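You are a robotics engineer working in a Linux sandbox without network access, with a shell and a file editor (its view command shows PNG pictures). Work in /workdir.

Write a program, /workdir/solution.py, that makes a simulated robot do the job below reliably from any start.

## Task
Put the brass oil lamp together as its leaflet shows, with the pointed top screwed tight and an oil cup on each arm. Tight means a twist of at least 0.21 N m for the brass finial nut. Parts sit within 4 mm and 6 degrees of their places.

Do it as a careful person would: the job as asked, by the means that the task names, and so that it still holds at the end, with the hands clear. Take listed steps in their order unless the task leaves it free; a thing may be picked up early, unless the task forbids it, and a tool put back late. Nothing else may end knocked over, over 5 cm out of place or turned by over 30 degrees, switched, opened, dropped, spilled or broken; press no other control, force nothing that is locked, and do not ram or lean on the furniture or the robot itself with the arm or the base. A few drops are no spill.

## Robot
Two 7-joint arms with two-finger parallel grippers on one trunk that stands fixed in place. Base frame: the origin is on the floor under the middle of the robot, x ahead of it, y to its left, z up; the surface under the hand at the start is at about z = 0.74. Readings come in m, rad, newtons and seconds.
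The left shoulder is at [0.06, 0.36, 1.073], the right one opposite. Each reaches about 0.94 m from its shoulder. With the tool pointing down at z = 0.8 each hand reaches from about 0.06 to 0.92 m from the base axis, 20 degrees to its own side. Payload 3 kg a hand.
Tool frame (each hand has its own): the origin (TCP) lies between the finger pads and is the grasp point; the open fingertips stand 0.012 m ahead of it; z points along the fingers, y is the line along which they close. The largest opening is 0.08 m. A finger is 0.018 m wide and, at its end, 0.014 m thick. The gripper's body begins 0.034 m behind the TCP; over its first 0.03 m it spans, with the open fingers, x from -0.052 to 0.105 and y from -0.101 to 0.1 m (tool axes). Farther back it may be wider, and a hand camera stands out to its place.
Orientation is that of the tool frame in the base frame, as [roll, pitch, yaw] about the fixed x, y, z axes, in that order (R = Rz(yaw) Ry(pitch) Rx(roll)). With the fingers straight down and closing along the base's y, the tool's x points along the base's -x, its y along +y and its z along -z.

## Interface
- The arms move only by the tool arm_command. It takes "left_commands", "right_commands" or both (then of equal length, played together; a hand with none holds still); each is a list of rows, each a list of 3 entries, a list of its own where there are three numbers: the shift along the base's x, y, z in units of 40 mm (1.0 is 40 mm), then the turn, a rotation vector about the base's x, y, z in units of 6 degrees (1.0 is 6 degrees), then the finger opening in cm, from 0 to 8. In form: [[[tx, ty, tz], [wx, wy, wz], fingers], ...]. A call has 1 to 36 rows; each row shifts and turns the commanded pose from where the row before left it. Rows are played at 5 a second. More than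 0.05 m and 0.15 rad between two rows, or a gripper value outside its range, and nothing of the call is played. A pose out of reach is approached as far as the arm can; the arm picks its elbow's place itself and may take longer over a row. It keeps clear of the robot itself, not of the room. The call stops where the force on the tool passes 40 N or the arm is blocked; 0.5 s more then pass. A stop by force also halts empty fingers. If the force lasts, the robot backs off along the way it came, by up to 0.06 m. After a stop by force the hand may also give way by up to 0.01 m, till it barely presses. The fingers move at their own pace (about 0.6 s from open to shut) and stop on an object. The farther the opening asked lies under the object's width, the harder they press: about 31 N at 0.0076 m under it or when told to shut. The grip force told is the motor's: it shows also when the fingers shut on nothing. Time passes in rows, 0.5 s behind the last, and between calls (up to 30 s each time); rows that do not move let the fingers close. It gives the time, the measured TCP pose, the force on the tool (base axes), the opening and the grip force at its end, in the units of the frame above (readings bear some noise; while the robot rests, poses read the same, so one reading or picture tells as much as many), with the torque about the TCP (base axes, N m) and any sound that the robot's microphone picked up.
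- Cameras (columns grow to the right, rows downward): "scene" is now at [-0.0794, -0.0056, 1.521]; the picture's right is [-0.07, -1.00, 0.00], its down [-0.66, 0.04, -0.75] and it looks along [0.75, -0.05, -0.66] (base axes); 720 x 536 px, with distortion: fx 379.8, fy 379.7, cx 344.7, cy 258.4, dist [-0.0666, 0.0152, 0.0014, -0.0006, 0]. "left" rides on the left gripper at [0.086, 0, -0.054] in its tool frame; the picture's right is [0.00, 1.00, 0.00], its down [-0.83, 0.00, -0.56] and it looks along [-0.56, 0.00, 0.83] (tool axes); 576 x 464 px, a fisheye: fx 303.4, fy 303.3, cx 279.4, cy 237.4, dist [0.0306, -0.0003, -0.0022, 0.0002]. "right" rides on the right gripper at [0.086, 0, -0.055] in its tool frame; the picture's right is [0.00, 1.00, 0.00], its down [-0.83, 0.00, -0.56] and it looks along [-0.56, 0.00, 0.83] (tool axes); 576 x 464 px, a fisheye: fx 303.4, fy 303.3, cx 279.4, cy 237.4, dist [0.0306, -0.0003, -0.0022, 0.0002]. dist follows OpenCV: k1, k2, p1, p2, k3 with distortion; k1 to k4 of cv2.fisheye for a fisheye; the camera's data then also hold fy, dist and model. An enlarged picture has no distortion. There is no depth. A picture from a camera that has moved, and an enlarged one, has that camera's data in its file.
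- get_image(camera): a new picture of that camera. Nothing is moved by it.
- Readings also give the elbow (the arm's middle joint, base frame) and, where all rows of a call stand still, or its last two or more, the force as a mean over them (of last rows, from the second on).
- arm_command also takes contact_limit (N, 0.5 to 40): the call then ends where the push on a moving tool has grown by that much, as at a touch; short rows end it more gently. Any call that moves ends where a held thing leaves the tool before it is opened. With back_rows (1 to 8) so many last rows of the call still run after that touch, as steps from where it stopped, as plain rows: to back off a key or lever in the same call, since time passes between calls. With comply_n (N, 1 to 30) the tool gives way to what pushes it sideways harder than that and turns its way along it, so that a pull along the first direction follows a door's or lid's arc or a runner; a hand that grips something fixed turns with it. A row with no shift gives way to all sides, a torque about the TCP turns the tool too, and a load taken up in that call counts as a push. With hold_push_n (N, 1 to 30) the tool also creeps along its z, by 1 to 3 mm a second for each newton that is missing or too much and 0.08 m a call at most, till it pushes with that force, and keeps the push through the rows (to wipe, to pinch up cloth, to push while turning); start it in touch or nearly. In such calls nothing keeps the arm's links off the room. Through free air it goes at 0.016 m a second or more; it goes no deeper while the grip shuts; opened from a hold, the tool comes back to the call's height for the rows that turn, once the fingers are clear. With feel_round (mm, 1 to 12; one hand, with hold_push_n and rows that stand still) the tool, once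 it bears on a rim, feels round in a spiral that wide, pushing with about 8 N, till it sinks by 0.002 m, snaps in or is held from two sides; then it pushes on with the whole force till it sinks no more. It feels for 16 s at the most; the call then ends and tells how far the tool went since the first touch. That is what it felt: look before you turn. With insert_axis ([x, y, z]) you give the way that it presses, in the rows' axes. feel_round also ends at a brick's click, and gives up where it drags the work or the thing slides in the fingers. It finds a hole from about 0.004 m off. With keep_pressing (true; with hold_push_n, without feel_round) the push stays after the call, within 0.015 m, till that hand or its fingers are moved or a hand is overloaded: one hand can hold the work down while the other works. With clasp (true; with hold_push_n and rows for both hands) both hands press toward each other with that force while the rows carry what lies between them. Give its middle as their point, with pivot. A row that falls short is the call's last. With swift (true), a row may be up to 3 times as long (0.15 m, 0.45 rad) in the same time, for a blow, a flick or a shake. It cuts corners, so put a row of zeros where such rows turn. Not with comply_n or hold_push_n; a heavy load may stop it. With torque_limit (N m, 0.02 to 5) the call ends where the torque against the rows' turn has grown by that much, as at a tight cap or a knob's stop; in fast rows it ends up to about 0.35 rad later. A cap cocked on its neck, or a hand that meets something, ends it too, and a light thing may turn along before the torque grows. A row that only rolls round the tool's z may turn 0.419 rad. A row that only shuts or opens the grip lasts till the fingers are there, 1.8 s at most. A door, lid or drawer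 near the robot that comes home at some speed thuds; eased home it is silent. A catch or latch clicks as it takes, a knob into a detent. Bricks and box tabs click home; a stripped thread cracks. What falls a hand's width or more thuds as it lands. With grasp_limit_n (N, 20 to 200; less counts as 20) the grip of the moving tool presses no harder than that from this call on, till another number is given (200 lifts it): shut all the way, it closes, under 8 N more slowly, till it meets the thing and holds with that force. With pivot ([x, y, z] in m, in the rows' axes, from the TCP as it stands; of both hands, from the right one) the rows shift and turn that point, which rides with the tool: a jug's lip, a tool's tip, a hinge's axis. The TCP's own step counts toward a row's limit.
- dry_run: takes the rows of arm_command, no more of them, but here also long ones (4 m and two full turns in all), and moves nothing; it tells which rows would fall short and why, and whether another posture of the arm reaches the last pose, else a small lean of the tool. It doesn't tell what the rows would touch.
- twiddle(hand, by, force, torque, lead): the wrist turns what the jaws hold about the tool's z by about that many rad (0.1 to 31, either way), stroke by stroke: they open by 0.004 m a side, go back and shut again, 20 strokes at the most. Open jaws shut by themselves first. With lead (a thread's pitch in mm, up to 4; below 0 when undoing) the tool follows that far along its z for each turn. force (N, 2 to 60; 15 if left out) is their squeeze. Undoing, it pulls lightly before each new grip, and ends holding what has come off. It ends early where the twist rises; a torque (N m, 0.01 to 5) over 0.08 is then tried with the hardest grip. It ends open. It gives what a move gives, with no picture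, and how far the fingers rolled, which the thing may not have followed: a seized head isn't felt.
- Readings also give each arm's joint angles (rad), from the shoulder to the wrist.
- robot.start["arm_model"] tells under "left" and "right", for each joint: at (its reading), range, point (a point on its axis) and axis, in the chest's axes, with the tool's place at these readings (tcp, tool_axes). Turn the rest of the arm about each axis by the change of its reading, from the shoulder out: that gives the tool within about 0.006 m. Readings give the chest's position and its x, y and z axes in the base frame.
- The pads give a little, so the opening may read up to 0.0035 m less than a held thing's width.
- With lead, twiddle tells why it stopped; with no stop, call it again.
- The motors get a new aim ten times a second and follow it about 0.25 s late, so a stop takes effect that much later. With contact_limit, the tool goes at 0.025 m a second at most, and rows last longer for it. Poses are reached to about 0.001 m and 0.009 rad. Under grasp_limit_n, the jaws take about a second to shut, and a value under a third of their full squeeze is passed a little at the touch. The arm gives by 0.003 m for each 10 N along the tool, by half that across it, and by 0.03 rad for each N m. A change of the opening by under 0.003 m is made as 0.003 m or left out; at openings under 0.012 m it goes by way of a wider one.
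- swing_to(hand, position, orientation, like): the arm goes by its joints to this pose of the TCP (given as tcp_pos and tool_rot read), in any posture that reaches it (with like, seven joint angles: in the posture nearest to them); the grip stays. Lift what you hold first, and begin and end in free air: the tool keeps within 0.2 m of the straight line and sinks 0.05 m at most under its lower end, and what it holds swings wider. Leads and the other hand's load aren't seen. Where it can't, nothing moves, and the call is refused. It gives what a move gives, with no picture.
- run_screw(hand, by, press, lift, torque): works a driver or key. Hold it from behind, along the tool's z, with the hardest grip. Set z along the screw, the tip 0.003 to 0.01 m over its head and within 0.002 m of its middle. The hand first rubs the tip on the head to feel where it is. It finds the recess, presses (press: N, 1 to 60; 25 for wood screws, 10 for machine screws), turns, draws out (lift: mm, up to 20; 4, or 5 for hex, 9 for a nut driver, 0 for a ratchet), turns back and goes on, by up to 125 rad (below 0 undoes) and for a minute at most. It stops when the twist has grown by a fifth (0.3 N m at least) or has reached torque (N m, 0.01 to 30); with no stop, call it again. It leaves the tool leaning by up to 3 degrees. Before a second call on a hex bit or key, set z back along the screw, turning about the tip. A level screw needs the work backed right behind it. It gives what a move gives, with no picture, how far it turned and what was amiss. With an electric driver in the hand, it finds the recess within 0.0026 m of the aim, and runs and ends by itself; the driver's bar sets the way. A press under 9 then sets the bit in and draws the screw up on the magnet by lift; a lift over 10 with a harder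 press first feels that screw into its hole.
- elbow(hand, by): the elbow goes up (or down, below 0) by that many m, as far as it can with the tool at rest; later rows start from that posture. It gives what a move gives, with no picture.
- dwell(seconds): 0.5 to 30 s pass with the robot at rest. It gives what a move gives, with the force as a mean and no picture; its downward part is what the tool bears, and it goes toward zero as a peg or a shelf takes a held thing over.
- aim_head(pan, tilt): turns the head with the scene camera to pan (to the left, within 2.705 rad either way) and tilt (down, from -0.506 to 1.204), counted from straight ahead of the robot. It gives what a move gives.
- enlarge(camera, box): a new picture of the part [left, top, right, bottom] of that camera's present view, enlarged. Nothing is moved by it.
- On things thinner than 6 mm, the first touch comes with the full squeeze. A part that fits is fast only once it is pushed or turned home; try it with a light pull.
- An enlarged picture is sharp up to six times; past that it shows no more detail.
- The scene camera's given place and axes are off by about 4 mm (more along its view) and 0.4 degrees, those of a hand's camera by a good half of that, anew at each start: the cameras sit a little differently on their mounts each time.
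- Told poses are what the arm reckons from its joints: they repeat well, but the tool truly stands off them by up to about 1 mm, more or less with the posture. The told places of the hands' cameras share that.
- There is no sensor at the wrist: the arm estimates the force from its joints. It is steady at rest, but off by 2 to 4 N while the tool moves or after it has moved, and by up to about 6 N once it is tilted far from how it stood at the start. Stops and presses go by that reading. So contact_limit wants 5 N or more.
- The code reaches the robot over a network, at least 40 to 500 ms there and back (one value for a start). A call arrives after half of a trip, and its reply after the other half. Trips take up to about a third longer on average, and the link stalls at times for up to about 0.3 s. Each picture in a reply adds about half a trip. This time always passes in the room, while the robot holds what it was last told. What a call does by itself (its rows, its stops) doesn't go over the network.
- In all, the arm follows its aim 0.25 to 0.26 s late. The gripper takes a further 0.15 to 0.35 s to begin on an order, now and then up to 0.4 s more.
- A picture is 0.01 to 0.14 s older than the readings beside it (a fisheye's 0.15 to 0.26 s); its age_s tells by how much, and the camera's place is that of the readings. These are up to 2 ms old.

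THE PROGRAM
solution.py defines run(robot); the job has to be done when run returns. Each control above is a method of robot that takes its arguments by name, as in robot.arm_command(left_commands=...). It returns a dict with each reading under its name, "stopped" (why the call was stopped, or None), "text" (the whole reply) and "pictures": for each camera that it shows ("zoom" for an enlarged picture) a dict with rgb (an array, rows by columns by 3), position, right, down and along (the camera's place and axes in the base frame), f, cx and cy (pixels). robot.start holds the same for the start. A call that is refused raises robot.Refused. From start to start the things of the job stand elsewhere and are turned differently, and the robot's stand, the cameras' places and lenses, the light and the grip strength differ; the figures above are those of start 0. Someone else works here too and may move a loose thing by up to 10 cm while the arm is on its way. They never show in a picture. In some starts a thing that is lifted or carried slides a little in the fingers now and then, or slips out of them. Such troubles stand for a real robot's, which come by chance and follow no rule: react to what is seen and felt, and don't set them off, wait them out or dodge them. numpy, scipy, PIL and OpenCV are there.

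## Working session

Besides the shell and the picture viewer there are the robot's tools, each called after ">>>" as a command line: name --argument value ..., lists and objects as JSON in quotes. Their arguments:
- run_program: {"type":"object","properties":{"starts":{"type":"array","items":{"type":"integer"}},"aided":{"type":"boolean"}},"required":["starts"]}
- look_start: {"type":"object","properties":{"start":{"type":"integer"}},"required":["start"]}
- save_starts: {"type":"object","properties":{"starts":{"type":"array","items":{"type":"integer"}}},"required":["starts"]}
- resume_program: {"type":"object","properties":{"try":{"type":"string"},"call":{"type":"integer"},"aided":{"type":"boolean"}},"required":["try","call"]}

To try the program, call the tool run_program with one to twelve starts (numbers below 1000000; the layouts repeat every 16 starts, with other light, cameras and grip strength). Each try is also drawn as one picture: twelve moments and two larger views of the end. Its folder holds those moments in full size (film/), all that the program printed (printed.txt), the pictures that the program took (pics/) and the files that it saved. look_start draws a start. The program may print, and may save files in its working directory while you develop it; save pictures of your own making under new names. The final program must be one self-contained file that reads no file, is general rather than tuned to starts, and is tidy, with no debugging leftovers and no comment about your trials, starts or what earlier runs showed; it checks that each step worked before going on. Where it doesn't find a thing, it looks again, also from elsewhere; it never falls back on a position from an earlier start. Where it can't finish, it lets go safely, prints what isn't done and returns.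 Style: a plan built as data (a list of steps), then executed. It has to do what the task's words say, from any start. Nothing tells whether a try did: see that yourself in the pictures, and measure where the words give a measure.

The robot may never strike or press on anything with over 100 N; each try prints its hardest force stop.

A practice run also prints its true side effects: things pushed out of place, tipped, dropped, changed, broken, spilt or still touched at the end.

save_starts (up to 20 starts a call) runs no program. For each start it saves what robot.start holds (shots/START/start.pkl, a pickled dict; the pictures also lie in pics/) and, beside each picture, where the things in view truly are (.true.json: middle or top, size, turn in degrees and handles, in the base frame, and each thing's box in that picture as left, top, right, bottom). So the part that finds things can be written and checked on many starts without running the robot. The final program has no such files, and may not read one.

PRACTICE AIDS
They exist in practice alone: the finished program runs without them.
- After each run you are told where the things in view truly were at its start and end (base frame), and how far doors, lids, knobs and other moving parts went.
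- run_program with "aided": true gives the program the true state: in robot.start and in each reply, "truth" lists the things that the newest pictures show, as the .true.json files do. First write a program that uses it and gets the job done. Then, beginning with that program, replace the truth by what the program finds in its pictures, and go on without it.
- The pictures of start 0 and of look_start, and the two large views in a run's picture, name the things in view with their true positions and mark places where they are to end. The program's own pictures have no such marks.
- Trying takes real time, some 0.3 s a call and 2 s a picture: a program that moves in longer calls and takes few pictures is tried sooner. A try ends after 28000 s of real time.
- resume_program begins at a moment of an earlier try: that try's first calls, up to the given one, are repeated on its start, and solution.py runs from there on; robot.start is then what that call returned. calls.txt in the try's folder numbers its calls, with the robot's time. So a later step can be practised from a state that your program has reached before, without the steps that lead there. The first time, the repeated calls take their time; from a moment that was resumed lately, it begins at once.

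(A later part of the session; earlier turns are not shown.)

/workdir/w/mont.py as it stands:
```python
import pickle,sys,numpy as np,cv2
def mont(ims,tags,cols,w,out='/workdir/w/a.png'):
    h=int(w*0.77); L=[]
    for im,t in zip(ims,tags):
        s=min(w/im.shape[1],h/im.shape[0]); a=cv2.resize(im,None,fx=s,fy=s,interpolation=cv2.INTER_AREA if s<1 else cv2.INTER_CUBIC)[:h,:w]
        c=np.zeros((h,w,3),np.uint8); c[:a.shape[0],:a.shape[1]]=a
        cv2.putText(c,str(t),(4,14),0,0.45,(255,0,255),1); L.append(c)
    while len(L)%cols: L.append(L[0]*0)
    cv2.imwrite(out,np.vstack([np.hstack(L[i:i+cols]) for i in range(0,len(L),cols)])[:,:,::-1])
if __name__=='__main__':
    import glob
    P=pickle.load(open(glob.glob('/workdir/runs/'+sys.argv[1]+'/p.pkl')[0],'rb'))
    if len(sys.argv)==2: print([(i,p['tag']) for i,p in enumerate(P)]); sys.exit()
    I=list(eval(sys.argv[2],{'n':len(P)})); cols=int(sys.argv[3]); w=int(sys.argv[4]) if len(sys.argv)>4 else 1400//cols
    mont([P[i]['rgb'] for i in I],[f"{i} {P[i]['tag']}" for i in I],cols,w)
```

```bash
cd /workdir; cat w/src/30_vision.py; cat w/src/60_room.py
```

```text
# ------------------------------------------------------------------ pictures

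TABLE_COLOUR = np.array([0.55, 0.70, 1.0])


def sample(image, pixels):
    """An image's values on a two-dimensional array of pixels, zero outside it."""
    return cv2.remap(image, np.float32(pixels), None, cv2.INTER_LINEAR)


class View:
    """A picture with its camera. The camera's axes are right, down and along the view."""

    def __init__(self, rgb, camera, focal, centre, model=None, dist=None):
        self.rgb, self.camera = np.asarray(rgb, np.float32), camera
        self.focal, self.centre = np.array(focal, float), np.array(centre, float)
        self.model, self.dist = model, dist
        self.cover = Shape([])      # the hand that bears the camera

    @classmethod
    def of(cls, picture):
        axes = rot(rotvec(np.c_[picture["right"], picture["down"], picture["along"]]))
        return cls(picture["rgb"], frame(picture["position"], axes),
                   (picture["f"], picture.get("fy", picture["f"])), (picture["cx"], picture["cy"]),
                   picture.get("model"), picture.get("dist"))

    @property
    def eye(self):
        return self.camera[:3, 3]

    @property
    def size(self):
        return np.array(self.rgb.shape[1::-1])

    def project(self, points):
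        local = (points - self.eye) @ self.camera[:3, :3]
        flat, depth = local[..., :2], local[..., 2:]
        if self.model == "fisheye":
            angle = np.arctan2(length(flat)[..., None], depth)
            flat = unit(flat) * angle * np.polyval([*self.dist[3::-1], 1], angle ** 2)
        else:
            flat = flat / np.maximum(depth, 1e-3)
            if self.dist is not None:
                square = np.sum(flat ** 2, -1, keepdims=True)
                k1, k2, p1, p2 = self.dist[:4]
                skew = 2 * (flat @ [p2, p1])[..., None]
                flat = flat * (1 + k1 * square + k2 * square ** 2 + skew) + square * [p2, p1]
        return flat * self.focal + self.centre

    def ground(self, z):
        """For each pixel, about where its ray meets a level plane."""
        flat = (np.stack(np.meshgrid(*map(np.arange, self.size)), -1) - self.centre) / self.focal
        radius = length(flat)[..., None]
        if self.dist is not None:
            radius = radius / (1 + self.dist[0] * radius ** 2 + self.dist[1] * radius ** 4)
        angle = radius if self.model == "fisheye" else np.arctan(radius)
        rays = np.dstack([unit(flat) * np.sin(angle), np.cos(angle)]) @ self.camera[:3, :3].T
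        return self.eye + rays * (z - self.eye[2]) / np.minimum(rays[..., 2:], -1e-3)

    def shows(self, pixels):
        return np.all((pixels > 3) & (pixels < self.size - 4), -1)

    def pixel_size(self, point):
        """About how many metres a pixel spans at a point."""
        return length(point - self.eye) / self.focal[0]

    def table_top(self, masks):
        """The mask of the table with all that stands on it."""
        table = cv2.morphologyEx(np.uint8(masks["table"] > 0.5), cv2.MORPH_OPEN, np.ones((5, 5)))
        patches, _ = cv2.findContours(table, cv2.RETR_EXTERNAL, cv2.CHAIN_APPROX_SIMPLE)
        top = np.zeros_like(table)
        if patches:
            cv2.fillConvexPoly(top, cv2.convexHull(max(patches, key=cv2.contourArea)), 1)
        return top > 0

    def silhouette(self, shape, margin=5 * MM):
        """The mask of a placed shape."""
        mask = np.zeros(self.rgb.shape[:2], np.uint8)
        points = shape.surface
        for (column, row), pixel in zip(self.project(points), self.pixel_size(points)):
            if abs(column) + abs(row) < 1e4:
                cv2.circle(mask, (round(column), round(row)), round(margin / pixel), 1, -1)
        return mask > 0

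    def table_colour(self):
        """The table's colour in this picture, or None if too little of the table is seen."""
        spots = grid(np.arange(0.56, 0.9, 0.01), np.arange(-0.4, 0.3, 0.01), [TABLE_Z])
        colours = sample(self.rgb, self.project(spots[None]))[0]
        colours = colours[colours.min(1) > 12]
        if len(colours) < 300:
            return None
        blueness = colours[:, 2] / colours[:, 0]
        return np.median(colours[blueness >= np.median(blueness)], 0)

    def balance(self, table_colour):
        """Take out the colour cast and the exposure, judging by the table."""
        self.rgb = cv2.GaussianBlur(self.rgb * np.float32(TABLE_COLOUR / table_colour), (0, 0), 0.6)
        return self


def tints(rgb):
    """Yellowness and redness of balanced colours."""
    red, green, blue = np.moveaxis(rgb, -1, 0)
    return (green - blue) / (green + blue + 0.1), (red - green) / (red + green + 0.1)


def ramp(value, low, high):
    return np.clip((value - low) / (high - low), 0, 1)


def mount_error(view, tool, gap):
    """How far a hand's camera sits off its told place, by the seams of the dark finger pads."""
    corner = np.array([10.2, 8.8, -5.6]) * MM + Y * gap / 2
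    seam = corner + np.vstack([spread(Z * 14 * MM, MM), spread(X * -15 * MM, MM)])
    grey = cv2.GaussianBlur(view.rgb.sum(2), (0, 0), 1)

    def brightness(points, errors):
        both_fingers = np.vstack([points, points * [1, -1, 1]])
        pixels = view.project(carry(tool, both_fingers - errors[:, None]))
        return sample(grey, pixels)

    best = np.zeros(3)
    for step in (1.4 * MM, 0.3 * MM, 0.06 * MM):
        errors, across = best + grid(*[np.arange(-7, 8)] * 3) * step, Y * max(step, 0.4 * MM)
        contrast = brightness(seam + across, errors) - brightness(seam - across, errors)
        best = errors[np.sqrt(np.maximum(contrast, 0)).mean(1).argmax()]
    return best


# ------------------------------------------------------------------ fitting shapes to pictures

def visible_edges(view, shape, cover, spacing):
    """A shape's edge points in sight, their outward directions in the picture, and which of
    them lie on its outline."""
    rows = []
    for piece, at in shape.pieces:
        if piece.metal != "steel":
            edges = piece.edges(carry(inverse(at), view.eye), spacing)
            rows.append(np.c_[carry(at, edges[:, :3]), edges[:, 3:6] @ at[:3, :3].T,
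                              edges[:, 6:9] @ at[:3, :3].T, edges[:, 9]])
    rows = np.vstack(rows)
    rows = rows[view.shows(view.project(rows[:, :3]))]
    rows = rows[~(shape + cover + view.cover).blocks(rows[:, :3] + 0.3 * MM * rows[:, 6:9], view.eye)]
    points, tangents, normals = rows[:, :3], rows[:, 3:6], rows[:, 6:9]
    pixels = view.project(points)
    outward = unit(view.project(points + 0.1 * MM * tangents) - pixels)[:, ::-1] * [1, -1]
    outward[np.sum(outward * (view.project(points + 0.1 * MM * normals) - pixels), 1) < 0] *= -1
    behind = view.eye + 10 * (points + 1.5 * MM * normals - view.eye)
    return points, outward, (rows[:, 9] > 0) & ~(shape + cover).blocks(behind, view.eye)


def find_edges(view, pixels, outward, outline, reach):
    """For each pixel, how far outward the likeliest edge lies within reach, and how clear it is."""
    steps = np.arange(-np.ceil(reach) - 3, np.ceil(reach) + 3.1, 0.5)
    lines = pixels[:, None] + steps[:, None] * outward[:, None]
    along = (outward[:, ::-1] * [1, -1])[:, None]
    colours = sum(sample(view.rgb, lines + k * along) for k in (-1.5, 0, 1.5)) / 3
    change = (colours[:, 7:-3] - colours[:, 3:-7]) / (colours.mean((1, 2), keepdims=True) + 0.1)
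    warmth = sum(tints(colours))
    metal_ends = ramp(warmth[:, :-10] - warmth[:, 10:], 0.03, 0.2) * ramp(warmth[:, :-10], -0.05, 0.1)
    strength = np.hypot(change.mean(2), 2 * (change[..., 0] - change[..., 2]))
    strength *= np.where(outline[:, None], metal_ends, 1)
    steps, rows = steps[5:-5], np.arange(len(pixels))
    left, middle, right = strength[:, :-2], strength[:, 1:-1], strength[:, 2:]
    peaks = np.where((middle >= left) & (middle >= right), middle, 0)
    best = np.argmax(np.sqrt(peaks) * np.exp(-0.5 * (steps[1:-1] / reach) ** 2), 1)
    fraction = ((right - left) / np.maximum(2 * middle - left - right, 1e-6))[rows, best]
    return steps[1:-1][best] + 0.25 * np.clip(fraction, -1, 1), ramp(peaks[rows, best], 0.08, 0.3)


def fit(view, shape, pose, slack, cover=Shape([]), axes=None, reach=5 * MM, creases=0):
    """Move a shape until its edges meet those of the picture; returns its pose and its support.

    slack tells how far it may well be off: in mm along, then in degrees about the given axes.
    """
    axes = frame(pose[:3, 3]) if axes is None else axes
    slack = np.array(slack, float) * np.repeat([MM, DEG], 3)
    pixel = view.pixel_size(pose[:3, 3])

    def motion(amounts):
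        return axes @ frame(amounts[:3] * slack[:3], rot(amounts[3:] * slack[3:])) @ inverse(axes)

    amounts = np.zeros(6)
    for turn, share in enumerate((1, 1, 0.7, 0.5, 0.35, 0.25, 0.2, 0.2)):
        if turn % 3 == 0:
            points, outward, outline = visible_edges(view, shape.placed(motion(amounts) @ pose),
                                                     cover, min(5 * pixel, 3 * MM))
            points = carry(inverse(motion(amounts)), points)
            if outline.sum() < 10:
                return pose, 0.0
        pixels = view.project(carry(motion(amounts), points))
        span = max(2.5, share * reach / pixel)
        offsets, clarity = find_edges(view, pixels, outward, outline, span)
        slopes = np.stack([np.sum((view.project(carry(motion(amounts + nudge), points)) - pixels)
                                  * outward, 1) / 0.01 for nudge in 0.01 * np.eye(6)], 1)
        trust = np.where(outline, 1, max(creases, 0.35 * (1 - share)))
        step = np.zeros(6)
        for scale in (span, span / 2, span / 3):
            weights = 0.25 * trust * clarity / (1 + ((offsets - slopes @ step) / scale) ** 2) ** 2
            step = np.linalg.solve(slopes.T * weights @ slopes + np.eye(6),
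                                   slopes.T * weights @ offsets - amounts)
        amounts += step
    agreement = clarity * np.exp(-0.5 * (offsets / max(1.0, 0.6 * MM / pixel)) ** 2)
    return motion(amounts) @ pose, np.average(agreement, weights=trust)


def rod_offset(view, tip, across, cover):
    """How far the rod stands off its supposed place across the line of sight; None if unseen."""
    axis = tip - spread(Z * 0.09, 2 * MM, 2)
    for side in (-1, 1):
        flank = axis + side * 1.5 * ROD.radius * across
        axis = axis[view.shows(view.project(flank)) & ~(cover + view.cover).blocks(flank, view.eye)]
    if len(axis) < 8:
        return None
    offsets = np.arange(-110, 111) * 0.1 * MM
    colours = sample(view.rgb, view.project(axis[:, None] + offsets[:, None] * across))
    change = length(colours[:, 8:] - colours[:, :-8]) / (colours.mean((1, 2))[:, None] + 0.1)
    edge, width = np.sqrt(change).mean(0), round(2 * ROD.radius / (0.1 * MM))
    best = np.argmax(edge[width:] * edge[:-width])
    offset, contrast = offsets[best + 4 + width // 2], np.sqrt(edge[best] * edge[best + width])
    return offset if contrast > 1.3 * np.median(edge) and abs(offset) < 2.4 * MM else None


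# ------------------------------------------------------------------ finding things on the table

def materials(view):
    """For each pixel, how much it looks like brass, copper, any metal or wood, and the table."""
    yellowness, redness = tints(view.rgb)
    warm = ramp(yellowness + redness, -0.05, 0.08) * ramp(view.rgb.sum(2), 0.2, 0.4)
    return {"brass": warm * ramp(yellowness - redness, 0.03, 0.09),
            "copper": warm * ramp(redness - yellowness, -0.02, 0.03),
            "warm": ramp(yellowness + redness, 0.08, 0.2),
            "table": ramp(yellowness + redness, -0.16, -0.22) * ramp(view.rgb.sum(2), 0.5, 0.9)}


def within_work_area(points):
    return (points[..., 0] > 0.25) & (length(points[..., :2]) < 1.16) & (np.abs(points[..., 1]) < 0.7)


def slide_into_place(view, mask, shape, pose, radius):
    """The pose and quality of the best match to a mask of a shape slid about on the table."""
    points, outward, outline = visible_edges(view, shape.placed(pose), Shape([]), 4 * MM)
    if outline.sum() < 10:
        return pose, 0.0
    steps = np.arange(-radius, radius, 3 * MM)
    shifts = grid(steps, steps, [0])
    pixels = view.project(points[outline] + shifts[:, None])
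    margin = outward[outline] * max(1.5, 2.5 * MM / view.pixel_size(pose[:3, 3]))
    quality = np.mean(sample(mask, pixels - margin) * (1 - sample(mask, pixels + margin)), 1)
    return shifted(pose, shifts[quality.argmax()]), quality.max()


def likeness(view, masks, kind, pose, cover):
    """How well a part's metal and shading (bright on top, dark in the bore) show in the picture."""
    skin = kind.body.skin
    points, normals = carry(pose, skin[:, :3]), skin[:, 3:] @ pose[:3, :3].T
    facing = np.maximum(np.sum(normals * unit(view.eye - points), 1), 0)
    seen = (facing > 0) & view.shows(view.project(points))
    seen[seen] = ~(kind.placed(pose) + cover + view.cover).blocks((points + 0.3 * MM * normals)[seen],
                                                                  view.eye)
    if facing[seen].sum() < 0.25 * facing.sum():
        return 0.0
    in_bore = (length(skin[:, :2]) < 5 * MM) & (np.sum(skin[:, :2] * skin[:, 3:5], 1) < 0)
    shade = np.where(in_bore, 0, 0.55 + 0.45 * normals[:, 2] ** 3)[seen]
    pixels = view.project(points[seen])[None]
    scatter = np.cov(shade, sample(view.rgb, pixels)[0, :, :2].mean(1), aweights=facing[seen])
    correlation = scatter[0, 1] / np.sqrt(scatter[0, 0] * scatter[1, 1] + 1e-9)
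    filled = np.average(sample(masks[kind.metal], pixels)[0], weights=facing[seen])
    return np.sqrt(filled * ramp(correlation, -0.3, 0.75))


def fit_resting(view, guess, cover):
    """The pose and support of a guessed part, fitted to the picture as it rests on the table."""
    turns = guess.kind.symmetry > 0 or abs(guess.pose[2, 2]) < 0.99
    slack = (6, 6, 1.5 if guess.kind is CUP else 0.2, 0, 0, 12 * turns)
    return fit(view, guess.kind, guess.pose, slack, cover, frame(guess.middle), 3 * MM)


def settle(view, masks, guess, cover):
    """A guessed part fitted to the picture, and rated by its outline and its looks."""
    pose, support = fit_resting(view, guess, cover)
    return Thing(guess.kind, pose, support * likeness(view, masks, guess.kind, pose, cover))


def identify(view, masks, spot, kinds, cover):
    """The part that best explains the metal seen about a spot on the table, if any."""
    def merit(thing):
        return thing.support * (1 if thing.upright or thing.kind is FINIAL else 0.85)

    things = []
    for first, last in ((0, 1), (1, None)):
        guesses = []
        for kind, rest in ((kind, rest) for kind in kinds for rest in kind.rests[first:last]):
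            yaws = (range(0, 72, 9) if kind.symmetry else
                    range(0, 360, 24) if abs(rest[2, 2]) < 0.99 else [0])
            matches = [slide_into_place(view, masks[kind.metal], kind, pose, 0.016 + kind.radius / 4)
                       for pose in frame(spot, about(Z, np.array(yaws) * DEG)) @ rest]
            guesses += sorted((Thing(kind, *match) for match in matches), key=merit)[-2:]
        things += [settle(view, masks, guess, cover) for guess in sorted(guesses, key=merit)[-6:]
                   if guess.support > 0.4]
        if any(thing.support > 0.68 for thing in things):
            break
    return max((thing for thing in things if merit(thing) > 0.42), key=merit, default=None)


def find_again(view, masks, thing):
    """A known part fitted to the picture near where it was, by its outline alone; or None."""
    guess, quality = slide_into_place(view, masks[thing.kind.metal], thing.kind, thing.pose, 0.024)
    pose, support = fit_resting(view, Thing(thing.kind, guess), Shape([]))
    return Thing(thing.kind, pose, quality * support) if quality > 0.55 and support > 0.5 else None


def detect(view, known, area=within_work_area):
    """The parts that lie on the table within an area, the known things aside."""
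    masks, ground = materials(view), view.ground(TABLE_Z + 15 * MM)
    metal = np.uint8((masks["brass"] + masks["copper"] > 0.6) & view.table_top(masks))
    metal = cv2.morphologyEx(metal, cv2.MORPH_CLOSE, np.ones((3, 3)))
    girth = cv2.distanceTransform(metal, cv2.DIST_L2, 5) * view.pixel_size(ground) * area(ground)
    for thing in known:
        girth[view.silhouette(thing.shape)] = 0
    found = []
    while girth.max() > 5.5 * MM:
        seed = np.unravel_index(girth.argmax(), girth.shape)
        spot, size = ground[seed], girth[seed]
        apart = length(ground - spot) - size
        girth[apart < 10 * MM] = 0
        if masks["table"][apart < 40 * MM].mean() < 0.15:
            continue
        metal = max(("brass", "copper"), key=lambda name: masks[name][apart < 0].sum())
        kinds = [kind for kind in KINDS if kind.metal == metal and kind.radius + 8 * MM > size]
        cover = combined(thing for thing in known + found if length(thing.middle - spot) < 0.3)
        thing = identify(view, masks, [*spot[:2], TABLE_Z], kinds, cover)
        if thing:
            inside = view.silhouette(thing.shape)
            around = view.silhouette(thing.shape, 12 * MM) & ~inside
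            girth[inside] = 0
            whole = view.shows(view.project(thing.shape.surface)).mean() > 0.85
            if whole and (masks["table"] + masks["warm"])[around].mean() > 0.5:
                found.append(thing)
    return found


def furniture(view, things):
    """The spots where nothing fixed stands on the table, and points on what does stand there."""
    masks = materials(view)
    top = view.table_top(masks)
    other = (masks["table"] < 0.5) & ~view.silhouette(combined(things), 8 * MM)
    spots = grid(np.arange(0.25, 1.2, 0.0125), np.arange(-0.7, 0.7, 0.0125), [TABLE_Z])
    spots = spots[within_work_area(spots)]

    def covers(mask, points):
        solid = cv2.morphologyEx(np.float32(mask), cv2.MORPH_OPEN, np.ones((5, 5)))
        return sample(solid, view.project(points)) > 0.5

    # What is wooden lies flat; what is pale is taken to be as tall as the picture allows.
    taken = covers(other & top, spots[None])[0]
    columns = spots + np.arange(0, 0.3, 0.02)[:, None, None] * Z
    tall = np.logical_and.accumulate(covers(masks["table"] < 0.5, columns))
    tall &= covers(other & top & (masks["warm"] < 0.5), spots[None])
    inner = cKDTree(spots[~tall[0]]).query(spots)[0] > 0.02
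    return (spots[covers(top, spots[None])[0] & ~taken],
            np.vstack([spots[taken & ~inner] + 14 * MM * Z, columns[tall & ~inner]]))


# ------------------------------------------------------------------ what is known of the room

STACK = [FOOT, COLLAR, DISH, VASE, BEAD, BRACKET, REEL, FINIAL]
SEATS = {kind: frame(Z * sum(below.height for below in STACK[:level]))
         for level, kind in enumerate(STACK)}
SOCKETS = SEATS[BRACKET] @ SPOKES @ frame([ARM_LENGTH, 0, MM])
THREAD_LENGTH = 7 * MM      # how far above its seat the finial rests before it is screwed


class Lamp:
    """The lamp as far as it is built. Its pose turns with the bracket."""

    def __init__(self, pose):
        self.pose, self.stack, self.cups = pose, [FOOT], set()
        self.settled = self.tight = False
        self.finial_rise = THREAD_LENGTH

    @property
    def place(self):
        return self.pose[:3, 3]

    @property
    def tip(self):
        return self.place + Z * ROD.height

    def part(self, kind):
        return Thing(kind, shifted(self.pose @ SEATS[kind], Z * self.finial_rise * (kind is FINIAL)))

    def cup(self, socket):
        return Thing(CUP, self.pose @ SOCKETS[socket])

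    @property
    def things(self):
        return [self.part(kind) for kind in self.stack] + [self.cup(socket) for socket in self.cups]

    def sight(self, view, reach=0.13):
        """Correct the lamp's pose by a picture; returns whether the lamp was found in it."""
        shape = combined(self.things).placed(inverse(self.pose))
        armed = BRACKET in self.stack

        def fitted(pose, yaws):
            return max((fit(view, shape, pose @ frame(axes=about(Z, yaw * DEG)),
                            (5, 5, 0, 0, 0, 8 * armed)) for yaw in yaws), key=lambda match: match[1])

        pose, support = fitted(self.pose, [0])
        if support < 0.42:
            base = combined(self.things[:STACK.index(BRACKET)]).placed(inverse(self.pose))
            found, _ = slide_into_place(view, materials(view)["brass"], base, self.pose, reach)
            yaws = range(0, 360 if 0 < len(self.cups) < 5 else 72, 12) if armed else [0]
            pose, support = max((pose, support), fitted(found, yaws), key=lambda match: match[1])
        if support > 0.35:
            self.pose = pose
        return support > 0.35

    def evidence(self, view, thing):
        """How clearly a picture shows a part sitting in its place on the lamp, from 0 to 1."""
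        cover = combined(other for other in self.things if length(other.middle - thing.middle) > 0.01)
        pose, support = max((fit(view, thing.kind, thing.pose @ frame(axes=about(Z, yaw * DEG)),
                                 (3, 3, 2, 0, 0, 8 * (thing.kind.symmetry > 0)), cover, reach=4 * MM)
                             for yaw in (range(0, 72, 12) if thing.kind.symmetry else [0])),
                            key=lambda match: match[1])
        return support if abs(pose[2, 3] - thing.pose[2, 3]) < 3.5 * MM else 0.0

    def review(self, view):
        """Bring the list of fitted parts in line with a picture of the whole lamp."""
        for kind in STACK[len(self.stack):len(self.stack) + 1]:
            if self.evidence(view, self.part(kind)) > 0.5:
                self.stack.append(kind)
        if self.stack[-1] is FINIAL and not self.tight:
            if self.evidence(view, self.part(FINIAL)) < 0.3:
                self.finial_rise = THREAD_LENGTH - self.finial_rise
            if self.evidence(view, self.part(FINIAL)) < 0.3:
                self.stack, self.finial_rise = self.stack[:-1], THREAD_LENGTH
        for socket in range(len(SOCKETS) * self.tight):
            evidence = self.evidence(view, self.cup(socket))
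            if evidence > 0.5:
                self.cups.add(socket)
            elif evidence < 0.25:
                self.cups.discard(socket)


class Room:
    """The lamp, the loose parts and the furniture, as they were last seen."""

    def __init__(self):
        self.lamp, self.loose = None, []
        self.spots, self.fixed = np.zeros((0, 3)), np.zeros((0, 3))

    @property
    def built(self):
        return self.lamp.things if self.lamp else []

    @property
    def top(self):
        return combined(self.built).surface[:, 2].max(initial=TABLE_Z + ROD.height)

    def near_lamp(self, points):
        return length(points[..., :2] - (self.lamp.place[:2] if self.lamp else np.inf)) < 0.2

    def obstacles(self, without=None, lamp=True, keep=None):
        """Points on everything, less one loose part, less the lamp, or only those a test keeps."""
        things = [thing for thing in self.loose if thing is not without] + self.built * lamp
        points = np.vstack([self.fixed, combined(things).surface])
        return cKDTree(points if keep is None else points[keep(points)])

    def brink(self, points):
        """From 0 to 1 and more: how likely a thing dropped at these points is to leave the table."""
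        edges = ConvexHull(self.spots[:, :2]).equations
        return np.maximum(1 + np.max(points[..., :2] @ edges[:, :2].T + edges[:, 2], -1) / 0.18, 0)

    def elbow_room(self, points, **selection):
        """How far places on the table are from the nearest obstacle or the table's edge."""
        around = grid(np.arange(0.2, 1.25, 0.0125), np.arange(-0.75, 0.75, 0.0125))
        off_limits = around[cKDTree(self.spots[:, :2]).query(around)[0] > 0.01]
        blocked = np.vstack([off_limits, self.obstacles(**selection).data[:, :2]])
        return cKDTree(blocked).query(points[..., :2])[0]

    def update(self, view, area=within_work_area):
        """Take note of the parts that a picture shows, and forget those that are gone from it."""
        found, masks = detect(view, self.built, area), materials(view)

        def replaced(old):
            return any(length(new.middle - old.middle) < 0.028 for new in found)

        def gone(old):
            return sample(masks["table"], view.project(old.shape.surface)[None]).mean() > 0.8

        for old in self.loose:
            again = area(old.middle) and not replaced(old) and find_again(view, masks, old)
            if again and not replaced(again):
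                found.append(again)
        feet = [thing for thing in found if thing.kind is FOOT]
        if feet and not self.lamp:
            self.lamp = Lamp(max(feet, key=lambda foot: foot.support).pose)
        found = [thing for thing in found if thing.kind is not FOOT]
        self.loose = found + [old for old in self.loose if not replaced(old) and not gone(old)]
        return found

    def misfit(self, views):
        """The shift that makes the known parts agree with nearer pictures of them."""
        shifts = [np.zeros(3)]
        for view in views:
            masks = materials(view)
            for thing in self.loose + self.built:
                seen = length(thing.middle - view.eye) < 0.55 and find_again(view, masks, thing)
                if seen:
                    shifts.append((seen.middle - thing.middle) * [1, 1, 0])
        return np.median(shifts, 0)

    def shift(self, by):
        self.spots, self.fixed = self.spots + by, self.fixed + by
        for thing in self.loose + [self.lamp] * bool(self.lamp):
            thing.pose = shifted(thing.pose, by)
```

```bash
cd /workdir; cat w/dv.py; python3 w/mont.py 024_start10 '[46,91,92,44]' 2
```

```text
import sys,os,pickle,glob; sys.path.insert(0,'/workdir/w')
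from lib import *
from mont import mont
def tool(st,h): return frame(st[h+'_tcp_pos'],Rotation.from_euler('xyz',st[h+'_tool_rot']).as_matrix())
def load(r): return pickle.load(open(glob.glob('/workdir/runs/'+r+'/p.pkl')[0],'rb'))
def starts(): return [(i,pickle.load(open(f'/workdir/shots/{i}/start.pkl','rb'))) for i in sorted(os.listdir('/workdir/shots'),key=int)]
NAMES={'foot':FOOT,'collar':COLLAR,'dish':DISH,'vase':VASE,'bead':BEAD,'bracket':BRACKET,'reel':REEL,'finial':FINIAL,'oil cup':CUP}
def kind_of(n):
    for k,v in NAMES.items():
        if k in n: return v
def dots(im,uv,col,s=1,o=(0,0),r=1):
    for u in uv: cv2.circle(im,tuple(np.int32(np.round(((u-o+.5)*s-.5)*16))),r*16,col,-1,cv2.LINE_AA,4)
def true_thing(t):
    k=kind_of(t['name'])
    if k is None: return
    R=about(Z,t['yaw']*DEG)@about(Y,t['tilt']*DEG)
    c=np.array(t['centre']); mid=Z*.119 if k is FOOT else Z*.015 if k is CUP else k.middle
    return Thing(k,frame(c-R@mid,R))
def handview(p,err,tc):
    h=p['cam']; st=p['state']; v=View.of(p); T=tool(st,h)
    v.camera=shifted(v.camera,T[:3,:3]@err); v.cover=hand_shape(st[h+'_finger_gap']).placed(T)
    c=v.table_colour(); v.balance(tc if c is None else tc*c.sum()/tc.sum()); return v,T
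def calib(i):
    s=pickle.load(open(f'/workdir/shots/{i}/start.pkl','rb'))
    return {h:(mount_error(View.of(s['pictures'][h]),tool(s,h),s[h+'_finger_gap']),View.of(s['pictures'][h]).table_colour()) for h in ('left','right')}
def overlay(v,rgb,shape,pose,cover=Shape([]),W=460):
    pts,out,ol=visible_edges(v,shape.placed(pose),cover,min(4*v.pixel_size(pose[:3,3]),.003)); uv=v.project(pts)
    if len(uv)==0: return rgb
    lo=np.maximum(uv.min(0)-10,0).astype(int); hi=(uv.max(0)+10).astype(int); s=min(W/(hi-lo)[0],W*.77/(hi-lo)[1])
    im=cv2.resize(rgb[lo[1]:hi[1],lo[0]:hi[0]],None,fx=s,fy=s,interpolation=cv2.INTER_CUBIC)
    dots(im,uv[ol],(255,0,0),s,lo); dots(im,uv[~ol],(0,255,0),s,lo); return im
def judge(found,truth,v,tol=.015):
    T=[t for t in map(true_thing,truth) if t]; out=[]; sup=[]
    for f in found:
        m=[t for t in T if t.kind is f.kind and length(t.middle-f.middle)<tol and abs(t.pose[2,2]-f.pose[2,2])<.2]
        if m: T.remove(m[0]); sup.append(round(f.support,2))
        else: out.append(f'FALSE {f.kind.name} {f.middle.round(2)} z{f.pose[2,2]:.1f} {f.support:.2f}')
    for t in T:
        S=t.shape.surface
        if v.shows(v.project(S)).mean()>.95 and v.cover.blocks(S,v.eye).mean()<.2: out.append(f'MISS {t.kind.name} {t.middle.round(2)} d{length(t.middle-v.eye):.2f}')
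    return len(sup),min(sup,default=0),out
K={k.name:k for k in KINDS}
class Run:
    def __init__(s,name):
        s.P=load(name); st=s.start=pickle.load(open(f'/workdir/runs/{name}/start.pkl','rb'))
        s.C={h:(mount_error(View.of(st['pictures'][h]),tool(st,h),st[h+'_finger_gap']),View.of(st['pictures'][h]).table_colour()) for h in ('left','right')}
        s.sc=View.of(st['pictures']['scene']).table_colour()
    def view(s,i):
        p=s.P[i]; v=View.of(p); h=p['cam']
        if h=='scene': v.camera=shifted(v.camera,p['offset']); return v.balance(s.sc)
        T=tool(p['state'],h); v.camera=shifted(v.camera,T[:3,:3]@s.C[h][0]); v.cover=hand_shape(p['state'][h+'_finger_gap']).placed(T); return v.balance(s.C[h][1])
    def room(s,i):
        p=s.P[i]; r=Room()
        if p['lamp']:
            L=r.lamp=Lamp(p['lamp'][0]); L.stack=[K[n] for n in p['lamp'][1]]; L.cups,L.finial_rise,L.tight=p['lamp'][2:]
        r.loose=[Thing(K[n],a,b) for n,a,b in p['loose']]; r.spots,r.fixed=p['room']; return r
    def truth(s,i): return [t for t in map(true_thing,s.P[i]['state']['truth']) if t]
```

View /workdir/w/a.png

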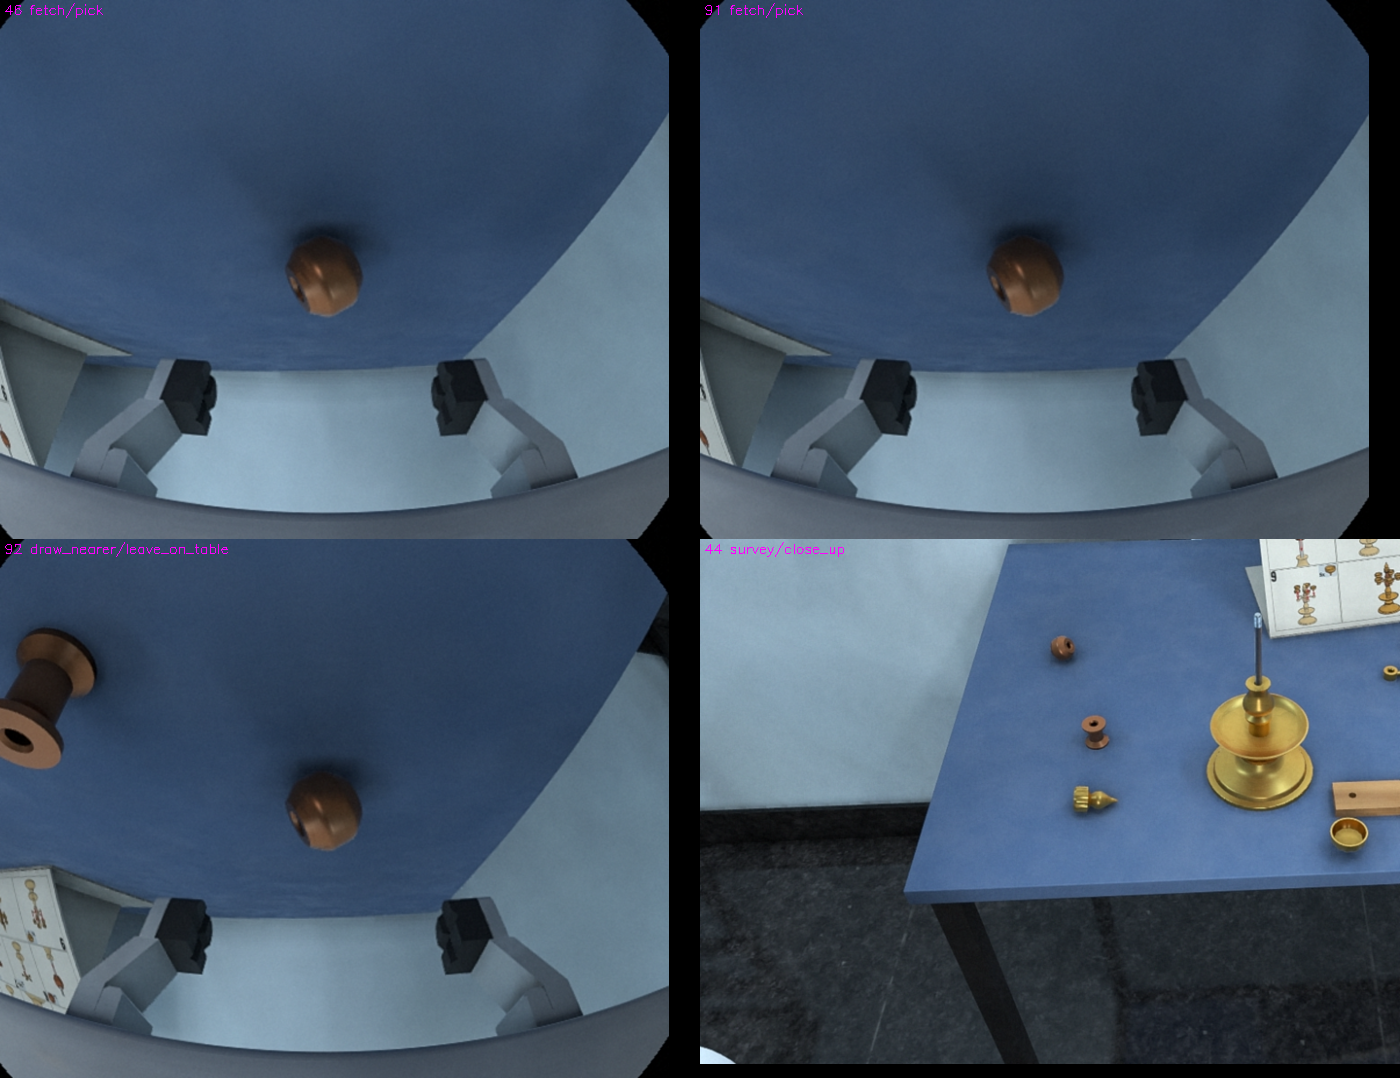

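```bash
cd /workdir; sed -n 1,257p w/src/20_shapes.py
```

```text
# ------------------------------------------------------------------ the lamp's parts

def spun(flat, angle):
    """(radius, height) pairs swung about the z axis by angles."""
    r, z, angle = np.broadcast_arrays(flat[..., 0], flat[..., 1], angle)
    return np.stack([r * np.cos(angle), r * np.sin(angle), z], -1)


def ring(radius, spacing):
    return np.linspace(0, 2 * np.pi, int(2 * np.pi * radius / spacing), endpoint=False)


def spread(vector, spacing, offset=0.5):
    """Evenly spaced fractions of a vector."""
    count = max(1, round(length(vector) / spacing))
    return np.outer((np.arange(count) + offset) / count, vector)


class Turned:
    """A solid of revolution; its outline runs (radius, height) in mm, outward, up and back."""

    CELL, MARGIN = 0.25 * MM, 20 * MM

    def __init__(self, outline, metal="brass"):
        self.outline, self.metal = np.array(outline, float) * MM, metal
        self.radius, self.height = self.outline.max(0)
        self.sides = np.roll(self.outline, -1, 0) - self.outline
        self.normals = unit(self.sides[:, ::-1] * [1, -1])
        self.surface = self._skin(6 * MM, 0)[:, :3]
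        self.skin = self._skin(max(1.5 * MM, self.radius / 14), 0.5)
        self.corner = np.array([0, self.outline[:, 1].min() - self.MARGIN])
        columns, rows = ((self.outline.max(0) + self.MARGIN - self.corner) / self.CELL).astype(int)
        filled = np.zeros((rows, columns), np.uint8)
        cv2.fillPoly(filled, [np.int32(np.round((self.outline - self.corner) / self.CELL))], 1)
        self.field = self.CELL * (cv2.distanceTransform(1 - filled, cv2.DIST_L2, 5)
                                  - cv2.distanceTransform(filled, cv2.DIST_L2, 5) + filled)

    def _skin(self, spacing, offset):
        """Rows of point and normal, all over the surface."""
        return np.vstack([np.c_[spun(flat, ring(flat[0], spacing)), spun(normal, ring(flat[0], spacing))]
                          for start, side, normal in zip(self.outline, self.sides, self.normals)
                          for flat in start + spread(side, spacing, offset)])

    def distance(self, points):
        """The distance of points from the surface, negative inside."""
        column = np.hypot(points[..., 0], points[..., 1]) / self.CELL + 0.5
        row = (points[..., 2] - self.corner[1]) / self.CELL + 0.5
        inner_row = np.clip(row, 0, self.field.shape[0] - 1)
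        inner_column = np.minimum(column, self.field.shape[1] - 1)
        beyond = np.hypot(row - inner_row, column - inner_column) * self.CELL
        return self.field[inner_row.astype(int), inner_column.astype(int)] + beyond

    def blocks(self, points, eye):
        """Whether the solid stands between each point and the eye."""
        start, way = points[:, None], (eye - points)[:, None]
        outward, upward = self.normals.T
        level = np.sum(self.normals * self.outline, 1) - upward * start[..., 2]
        climb = upward * way[..., 2]
        a = outward ** 2 * np.sum(way[..., :2] ** 2, -1) - climb ** 2 + 1e-18
        b = outward ** 2 * np.sum(start[..., :2] * way[..., :2], -1) + level * climb
        c = outward ** 2 * np.sum(start[..., :2] ** 2, -1) - level ** 2
        share = (np.sqrt(np.maximum(b * b - a * c, 0)) * [[[1]], [[-1]]] - b) / a
        hit = start + share[..., None] * way
        flat = np.stack([length(hit[..., :2]), hit[..., 2]], -1) - self.outline
        on_side = length(flat) + length(flat - self.sides) < length(self.sides) + 1e-7
        return np.any(on_side & (share > 0) & (share < 1), (0, 2))

    def edges(self, eye, spacing):
        """Rows of point, tangent, normal and 1 on a contour (0 on a crease) as seen from eye."""
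        reach, bearing = np.hypot(eye[0], eye[1]), np.arctan2(eye[1], eye[0])
        rows = []
        for start, side, before, after in zip(self.outline, self.sides,
                                              np.roll(self.normals, 1, 0), self.normals):
            (r, z), angle = start, ring(start[0], spacing)
            sight = np.c_[reach * np.cos(angle - bearing) - r, np.full(len(angle), eye[2] - z)]
            first, second = sight @ before > 0, sight @ after > 0
            contour = (first != second) & (before[0] * after[1] > before[1] * after[0])
            keep = contour | (first & second & (before @ after < np.cos(40 * DEG)))
            rows.append(np.c_[spun(start, angle), spun(X, angle + np.pi / 2),
                              spun(unit(before + after), angle), contour][keep])
            grazing = after[0] * r - after[1] * (eye[2] - z)
            if abs(grazing) < after[0] * reach:
                line = start + spread(side, spacing)
                half = np.full(len(line), np.arccos(grazing / (after[0] * reach)))
                for angle in (bearing - half, bearing + half):
                    rows.append(np.c_[spun(line, angle), spun(unit(side), angle),
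                                      spun(after, angle), np.ones(len(line))])
        return np.vstack(rows)


class Box:
    """A box about the origin; its half sizes are given in mm."""

    def __init__(self, *half):
        self.half = np.array(half) * MM
        self.surface = grid(*[(-1, 1)] * 3) * self.half

    def distance(self, points):
        over = np.abs(points) - self.half
        return length(np.maximum(over, 0)) + np.minimum(over.max(-1), 0)

    def blocks(self, points, eye):
        shares = (self.half * [[[1]], [[-1]]] - points) / (eye - points + 1e-12)
        lens = 1 - 15 * MM / length(eye - points)
        return np.maximum(shares.min(0).max(1), 0) < np.minimum(shares.max(0).min(1), lens)


class Shape:
    """A rigid body made of pieces, each with its pose in the body."""

    def __init__(self, pieces):
        self.pieces = list(pieces)

    def placed(self, pose):
        return Shape((piece, pose @ at) for piece, at in self.pieces)

    def __add__(self, other):
        return Shape(self.pieces + other.pieces)

    @property
    def surface(self):
        return np.vstack([np.zeros((0, 3))] + [carry(at, piece.surface) for piece, at in self.pieces])

    def distance(self, points):
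        return np.min([piece.distance(carry(inverse(at), points)) for piece, at in self.pieces], 0)

    def blocks(self, points, eye):
        hidden = np.zeros(len(points), bool)
        for piece, at in self.pieces:
            back = inverse(at)
            hidden[~hidden] = piece.blocks(carry(back, points[~hidden]), carry(back, eye))
        return hidden


class Kind(Shape):
    """One sort of part. Upright, it is gripped with the pads' middle at grip_z mm; they then
    bear on it at bearing_z mm, where it is width mm wide."""

    def __init__(self, name, body, grip_z, width, bearing_z=None, extra=(), symmetry=0,
                 reversible=False):
        super().__init__([(body, frame())] + list(extra))
        self.name, self.body, self.metal, self.height = name, body, body.metal, body.height
        self.grip_z, self.width, self.bearing_z = grip_z * MM, width * MM, (bearing_z or grip_z) * MM
        widest = body.outline[body.outline[:, 0] == body.radius, 1].mean()
        self.lying_grip_z = np.clip(widest, 13 * MM, self.height - 6 * MM)
        self.symmetry, self.reversible = symmetry, reversible
        self.radius = max(piece.radius + length(at[:2, 3]) for piece, at in self.pieces)
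        self.middle = Z * self.height / 2
        self.rests = self._rests(body) if self.radius < 40 * MM else [frame()]

    def _rests(self, body):
        """The poses in which the part can lie on a table at the origin, upright first."""
        rows, columns = np.nonzero(body.field <= 0)
        mass_centre = np.array([0, np.average(rows, weights=columns) * body.CELL + body.corner[1]])
        hull = ConvexHull(np.vstack([body.outline, body.outline * [-1, 1]]))
        rests = [frame()]
        for ends, (across, up, offset) in zip(hull.points[hull.simplices], hull.equations):
            tilt = np.arctan2(abs(across), -up)
            span = np.sort((ends - mass_centre) @ [-up, across])
            steady = span[0] < -1.5 * MM and span[1] > 1.5 * MM
            repeated = across < -1e-6 or tilt < DEG or (self.reversible and tilt > 91 * DEG)
            if steady and not repeated:
                axes = about(Y, tilt)
                rests.append(frame([-(axes @ self.middle)[0], 0, -offset], axes))
        return rests


def bored(outline, metal="brass", countersunk=False):
    """A turned part with the bore for the rod, which is always countersunk below."""
    top = outline[-1][1]
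    mouth = [(6.2, top), (4.5, top - 1.7)] if countersunk else [(4.5, top)]
    return Turned([(4.5, 1.7), (6.2, 0)] + outline + mouth, metal)


def bracket_arms():
    """The five curved arms of the bracket and the sockets at their ends."""
    socket = Turned([(4, 0), (9, 0), (9, 12), (5.7, 12), (4, 10.3)])
    bends = np.array([(15, 0, 6), (27, 0, 6), (38, 0, 11.5), (47, 0, 6), (53, 0, 6)], float)
    arm = [(socket, frame(X * ARM_LENGTH))]
    for start, end in zip(bends, bends[1:]):
        span = length(end - start)
        arm.append((Turned([(0, 0), (3, 0), (3, span), (0, span)], "wire"),
                    frame(start * MM, rot(between(Z, end - start)))))
    return [(piece, spoke @ at) for spoke in SPOKES for piece, at in arm]


ARM_LENGTH = 62 * MM
SPOKES = frame(axes=about(Z, np.arange(5) * 72 * DEG))
THREAD_PITCH_MM = 1.25
ROD = Turned([(0, 42), (4, 42), (4, 237), (3, 238), (0, 238)], "steel")
FOOT = Kind("foot", Turned([(0, 0), (66, 0), (66, 4), (60, 6), (58, 11), (50, 16.5), (36, 22),
                            (27, 28), (22, 36), (26, 38), (26, 42), (0, 42)]),
            grip_z=215, width=8, extra=[(ROD, frame())])
COLLAR = Kind("bell collar", bored([(23, 0), (23, 4), (14.8, 11.2), (13.8, 14), (12, 26)]),
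              grip_z=27, width=27, bearing_z=15)
DISH = Kind("drip dish", bored([(14, 0), (35, 1), (52.3, 4.5), (58, 12), (56.6, 12), (49, 7.5),
                                (35, 4), (12.6, 3), (12.6, 26)]), grip_z=19, width=26)
VASE = Kind("vase stem", bored([(16, 0), (16, 3), (11, 6.7), (14.5, 10.5), (17.3, 14.8), (18.5, 20),
                                (17.6, 24.5), (14.5, 30.5), (11.7, 36), (10.3, 42), (10, 46),
                                (14, 48), (14, 50)]), grip_z=46, width=28, bearing_z=48)
BEAD = Kind("ball bead", bored([(11, 0), (16.3, 6.5), (17, 9), (17, 17), (16.3, 19.5), (11, 26)],
                               "copper", True), grip_z=15, width=34, bearing_z=13.5,
            reversible=True)
BRACKET = Kind("bracket", bored([(13, 0), (15.5, 4), (15.5, 8), (12.5, 13), (12, 24)]),
               grip_z=22, width=25, extra=bracket_arms(), symmetry=5)
REEL = Kind("reel stem", bored([(15, 0), (15, 3), (9.5, 8), (9.5, 24), (15, 29), (15, 32)],
                               "copper", True), grip_z=27, width=30, reversible=True)
FINIAL = Kind("finial", Turned([(0, 14), (4.2, 14), (4.2, 1.7), (6, 0), (11.5, 0), (14.5, 3.5),
                                (15, 17), (13, 17.5), (7, 21), (10, 25.5), (11.2, 31), (9.5, 35),
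                                (5.5, 41), (3.7, 45), (0.4, 52), (0, 52)]), grip_z=18, width=30)
CUP = Kind("oil cup", Turned([(0, 0), (2.2, 0), (3.6, 2), (3.6, 11.6), (7.5, 11.8), (16.5, 17),
                              (20.5, 21), (21, 26), (21.2, 31.5), (19.2, 31.5), (18.5, 23),
                              (16, 19), (0, 19)]), grip_z=24, width=42)
KINDS = [FOOT, COLLAR, DISH, VASE, BEAD, BRACKET, REEL, FINIAL, CUP]


def hand_shape(gap):
    """The gripper and its camera in the tool frame, with the fingers a gap apart."""
    def box(centre, half, turn=(0, 0, 0)):
        return Box(*half), frame(np.array(centre) * MM, rot(np.array(turn) * DEG))

    pieces = [box((0, 0, -47), (21, 101, 13)), box((0, 0, -80), (32, 103, 20)),
              box((-41, 0, -66.5), (11, 16, 18.5)), box((50, 0, -79), (34, 10, 7), (0, -23, 0)),
              box((89.5, 0, -61), (11, 16, 11), (0, -34, 0))]
    for side in (-1, 1):
        inner = side * gap / 2 / MM
        pieces += [box((0, inner + side * 7.25, 3), (9, 7.25, 9)),
                   box((0, inner + side * 17.2, -14.5), (10.5, 3.5, 10.5), (side * 30, 0, 0)),
                   box((0, inner + side * 19, -29), (10.5, 7, 6))]
    return Shape(pieces)


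@dataclass(eq=False)
class Thing:
    """A part somewhere in the room, and the share of its outline that was seen there."""

    kind: Kind
    pose: np.ndarray
    support: float = 1.0

    @property
    def middle(self):
        return carry(self.pose, self.kind.middle)

    @property
    def shape(self):
        return self.kind.placed(self.pose)

    @property
    def upright(self):
        return self.pose[2, 2] > np.cos(12 * DEG)


def combined(things):
    return sum((thing.shape for thing in things), Shape([]))
```

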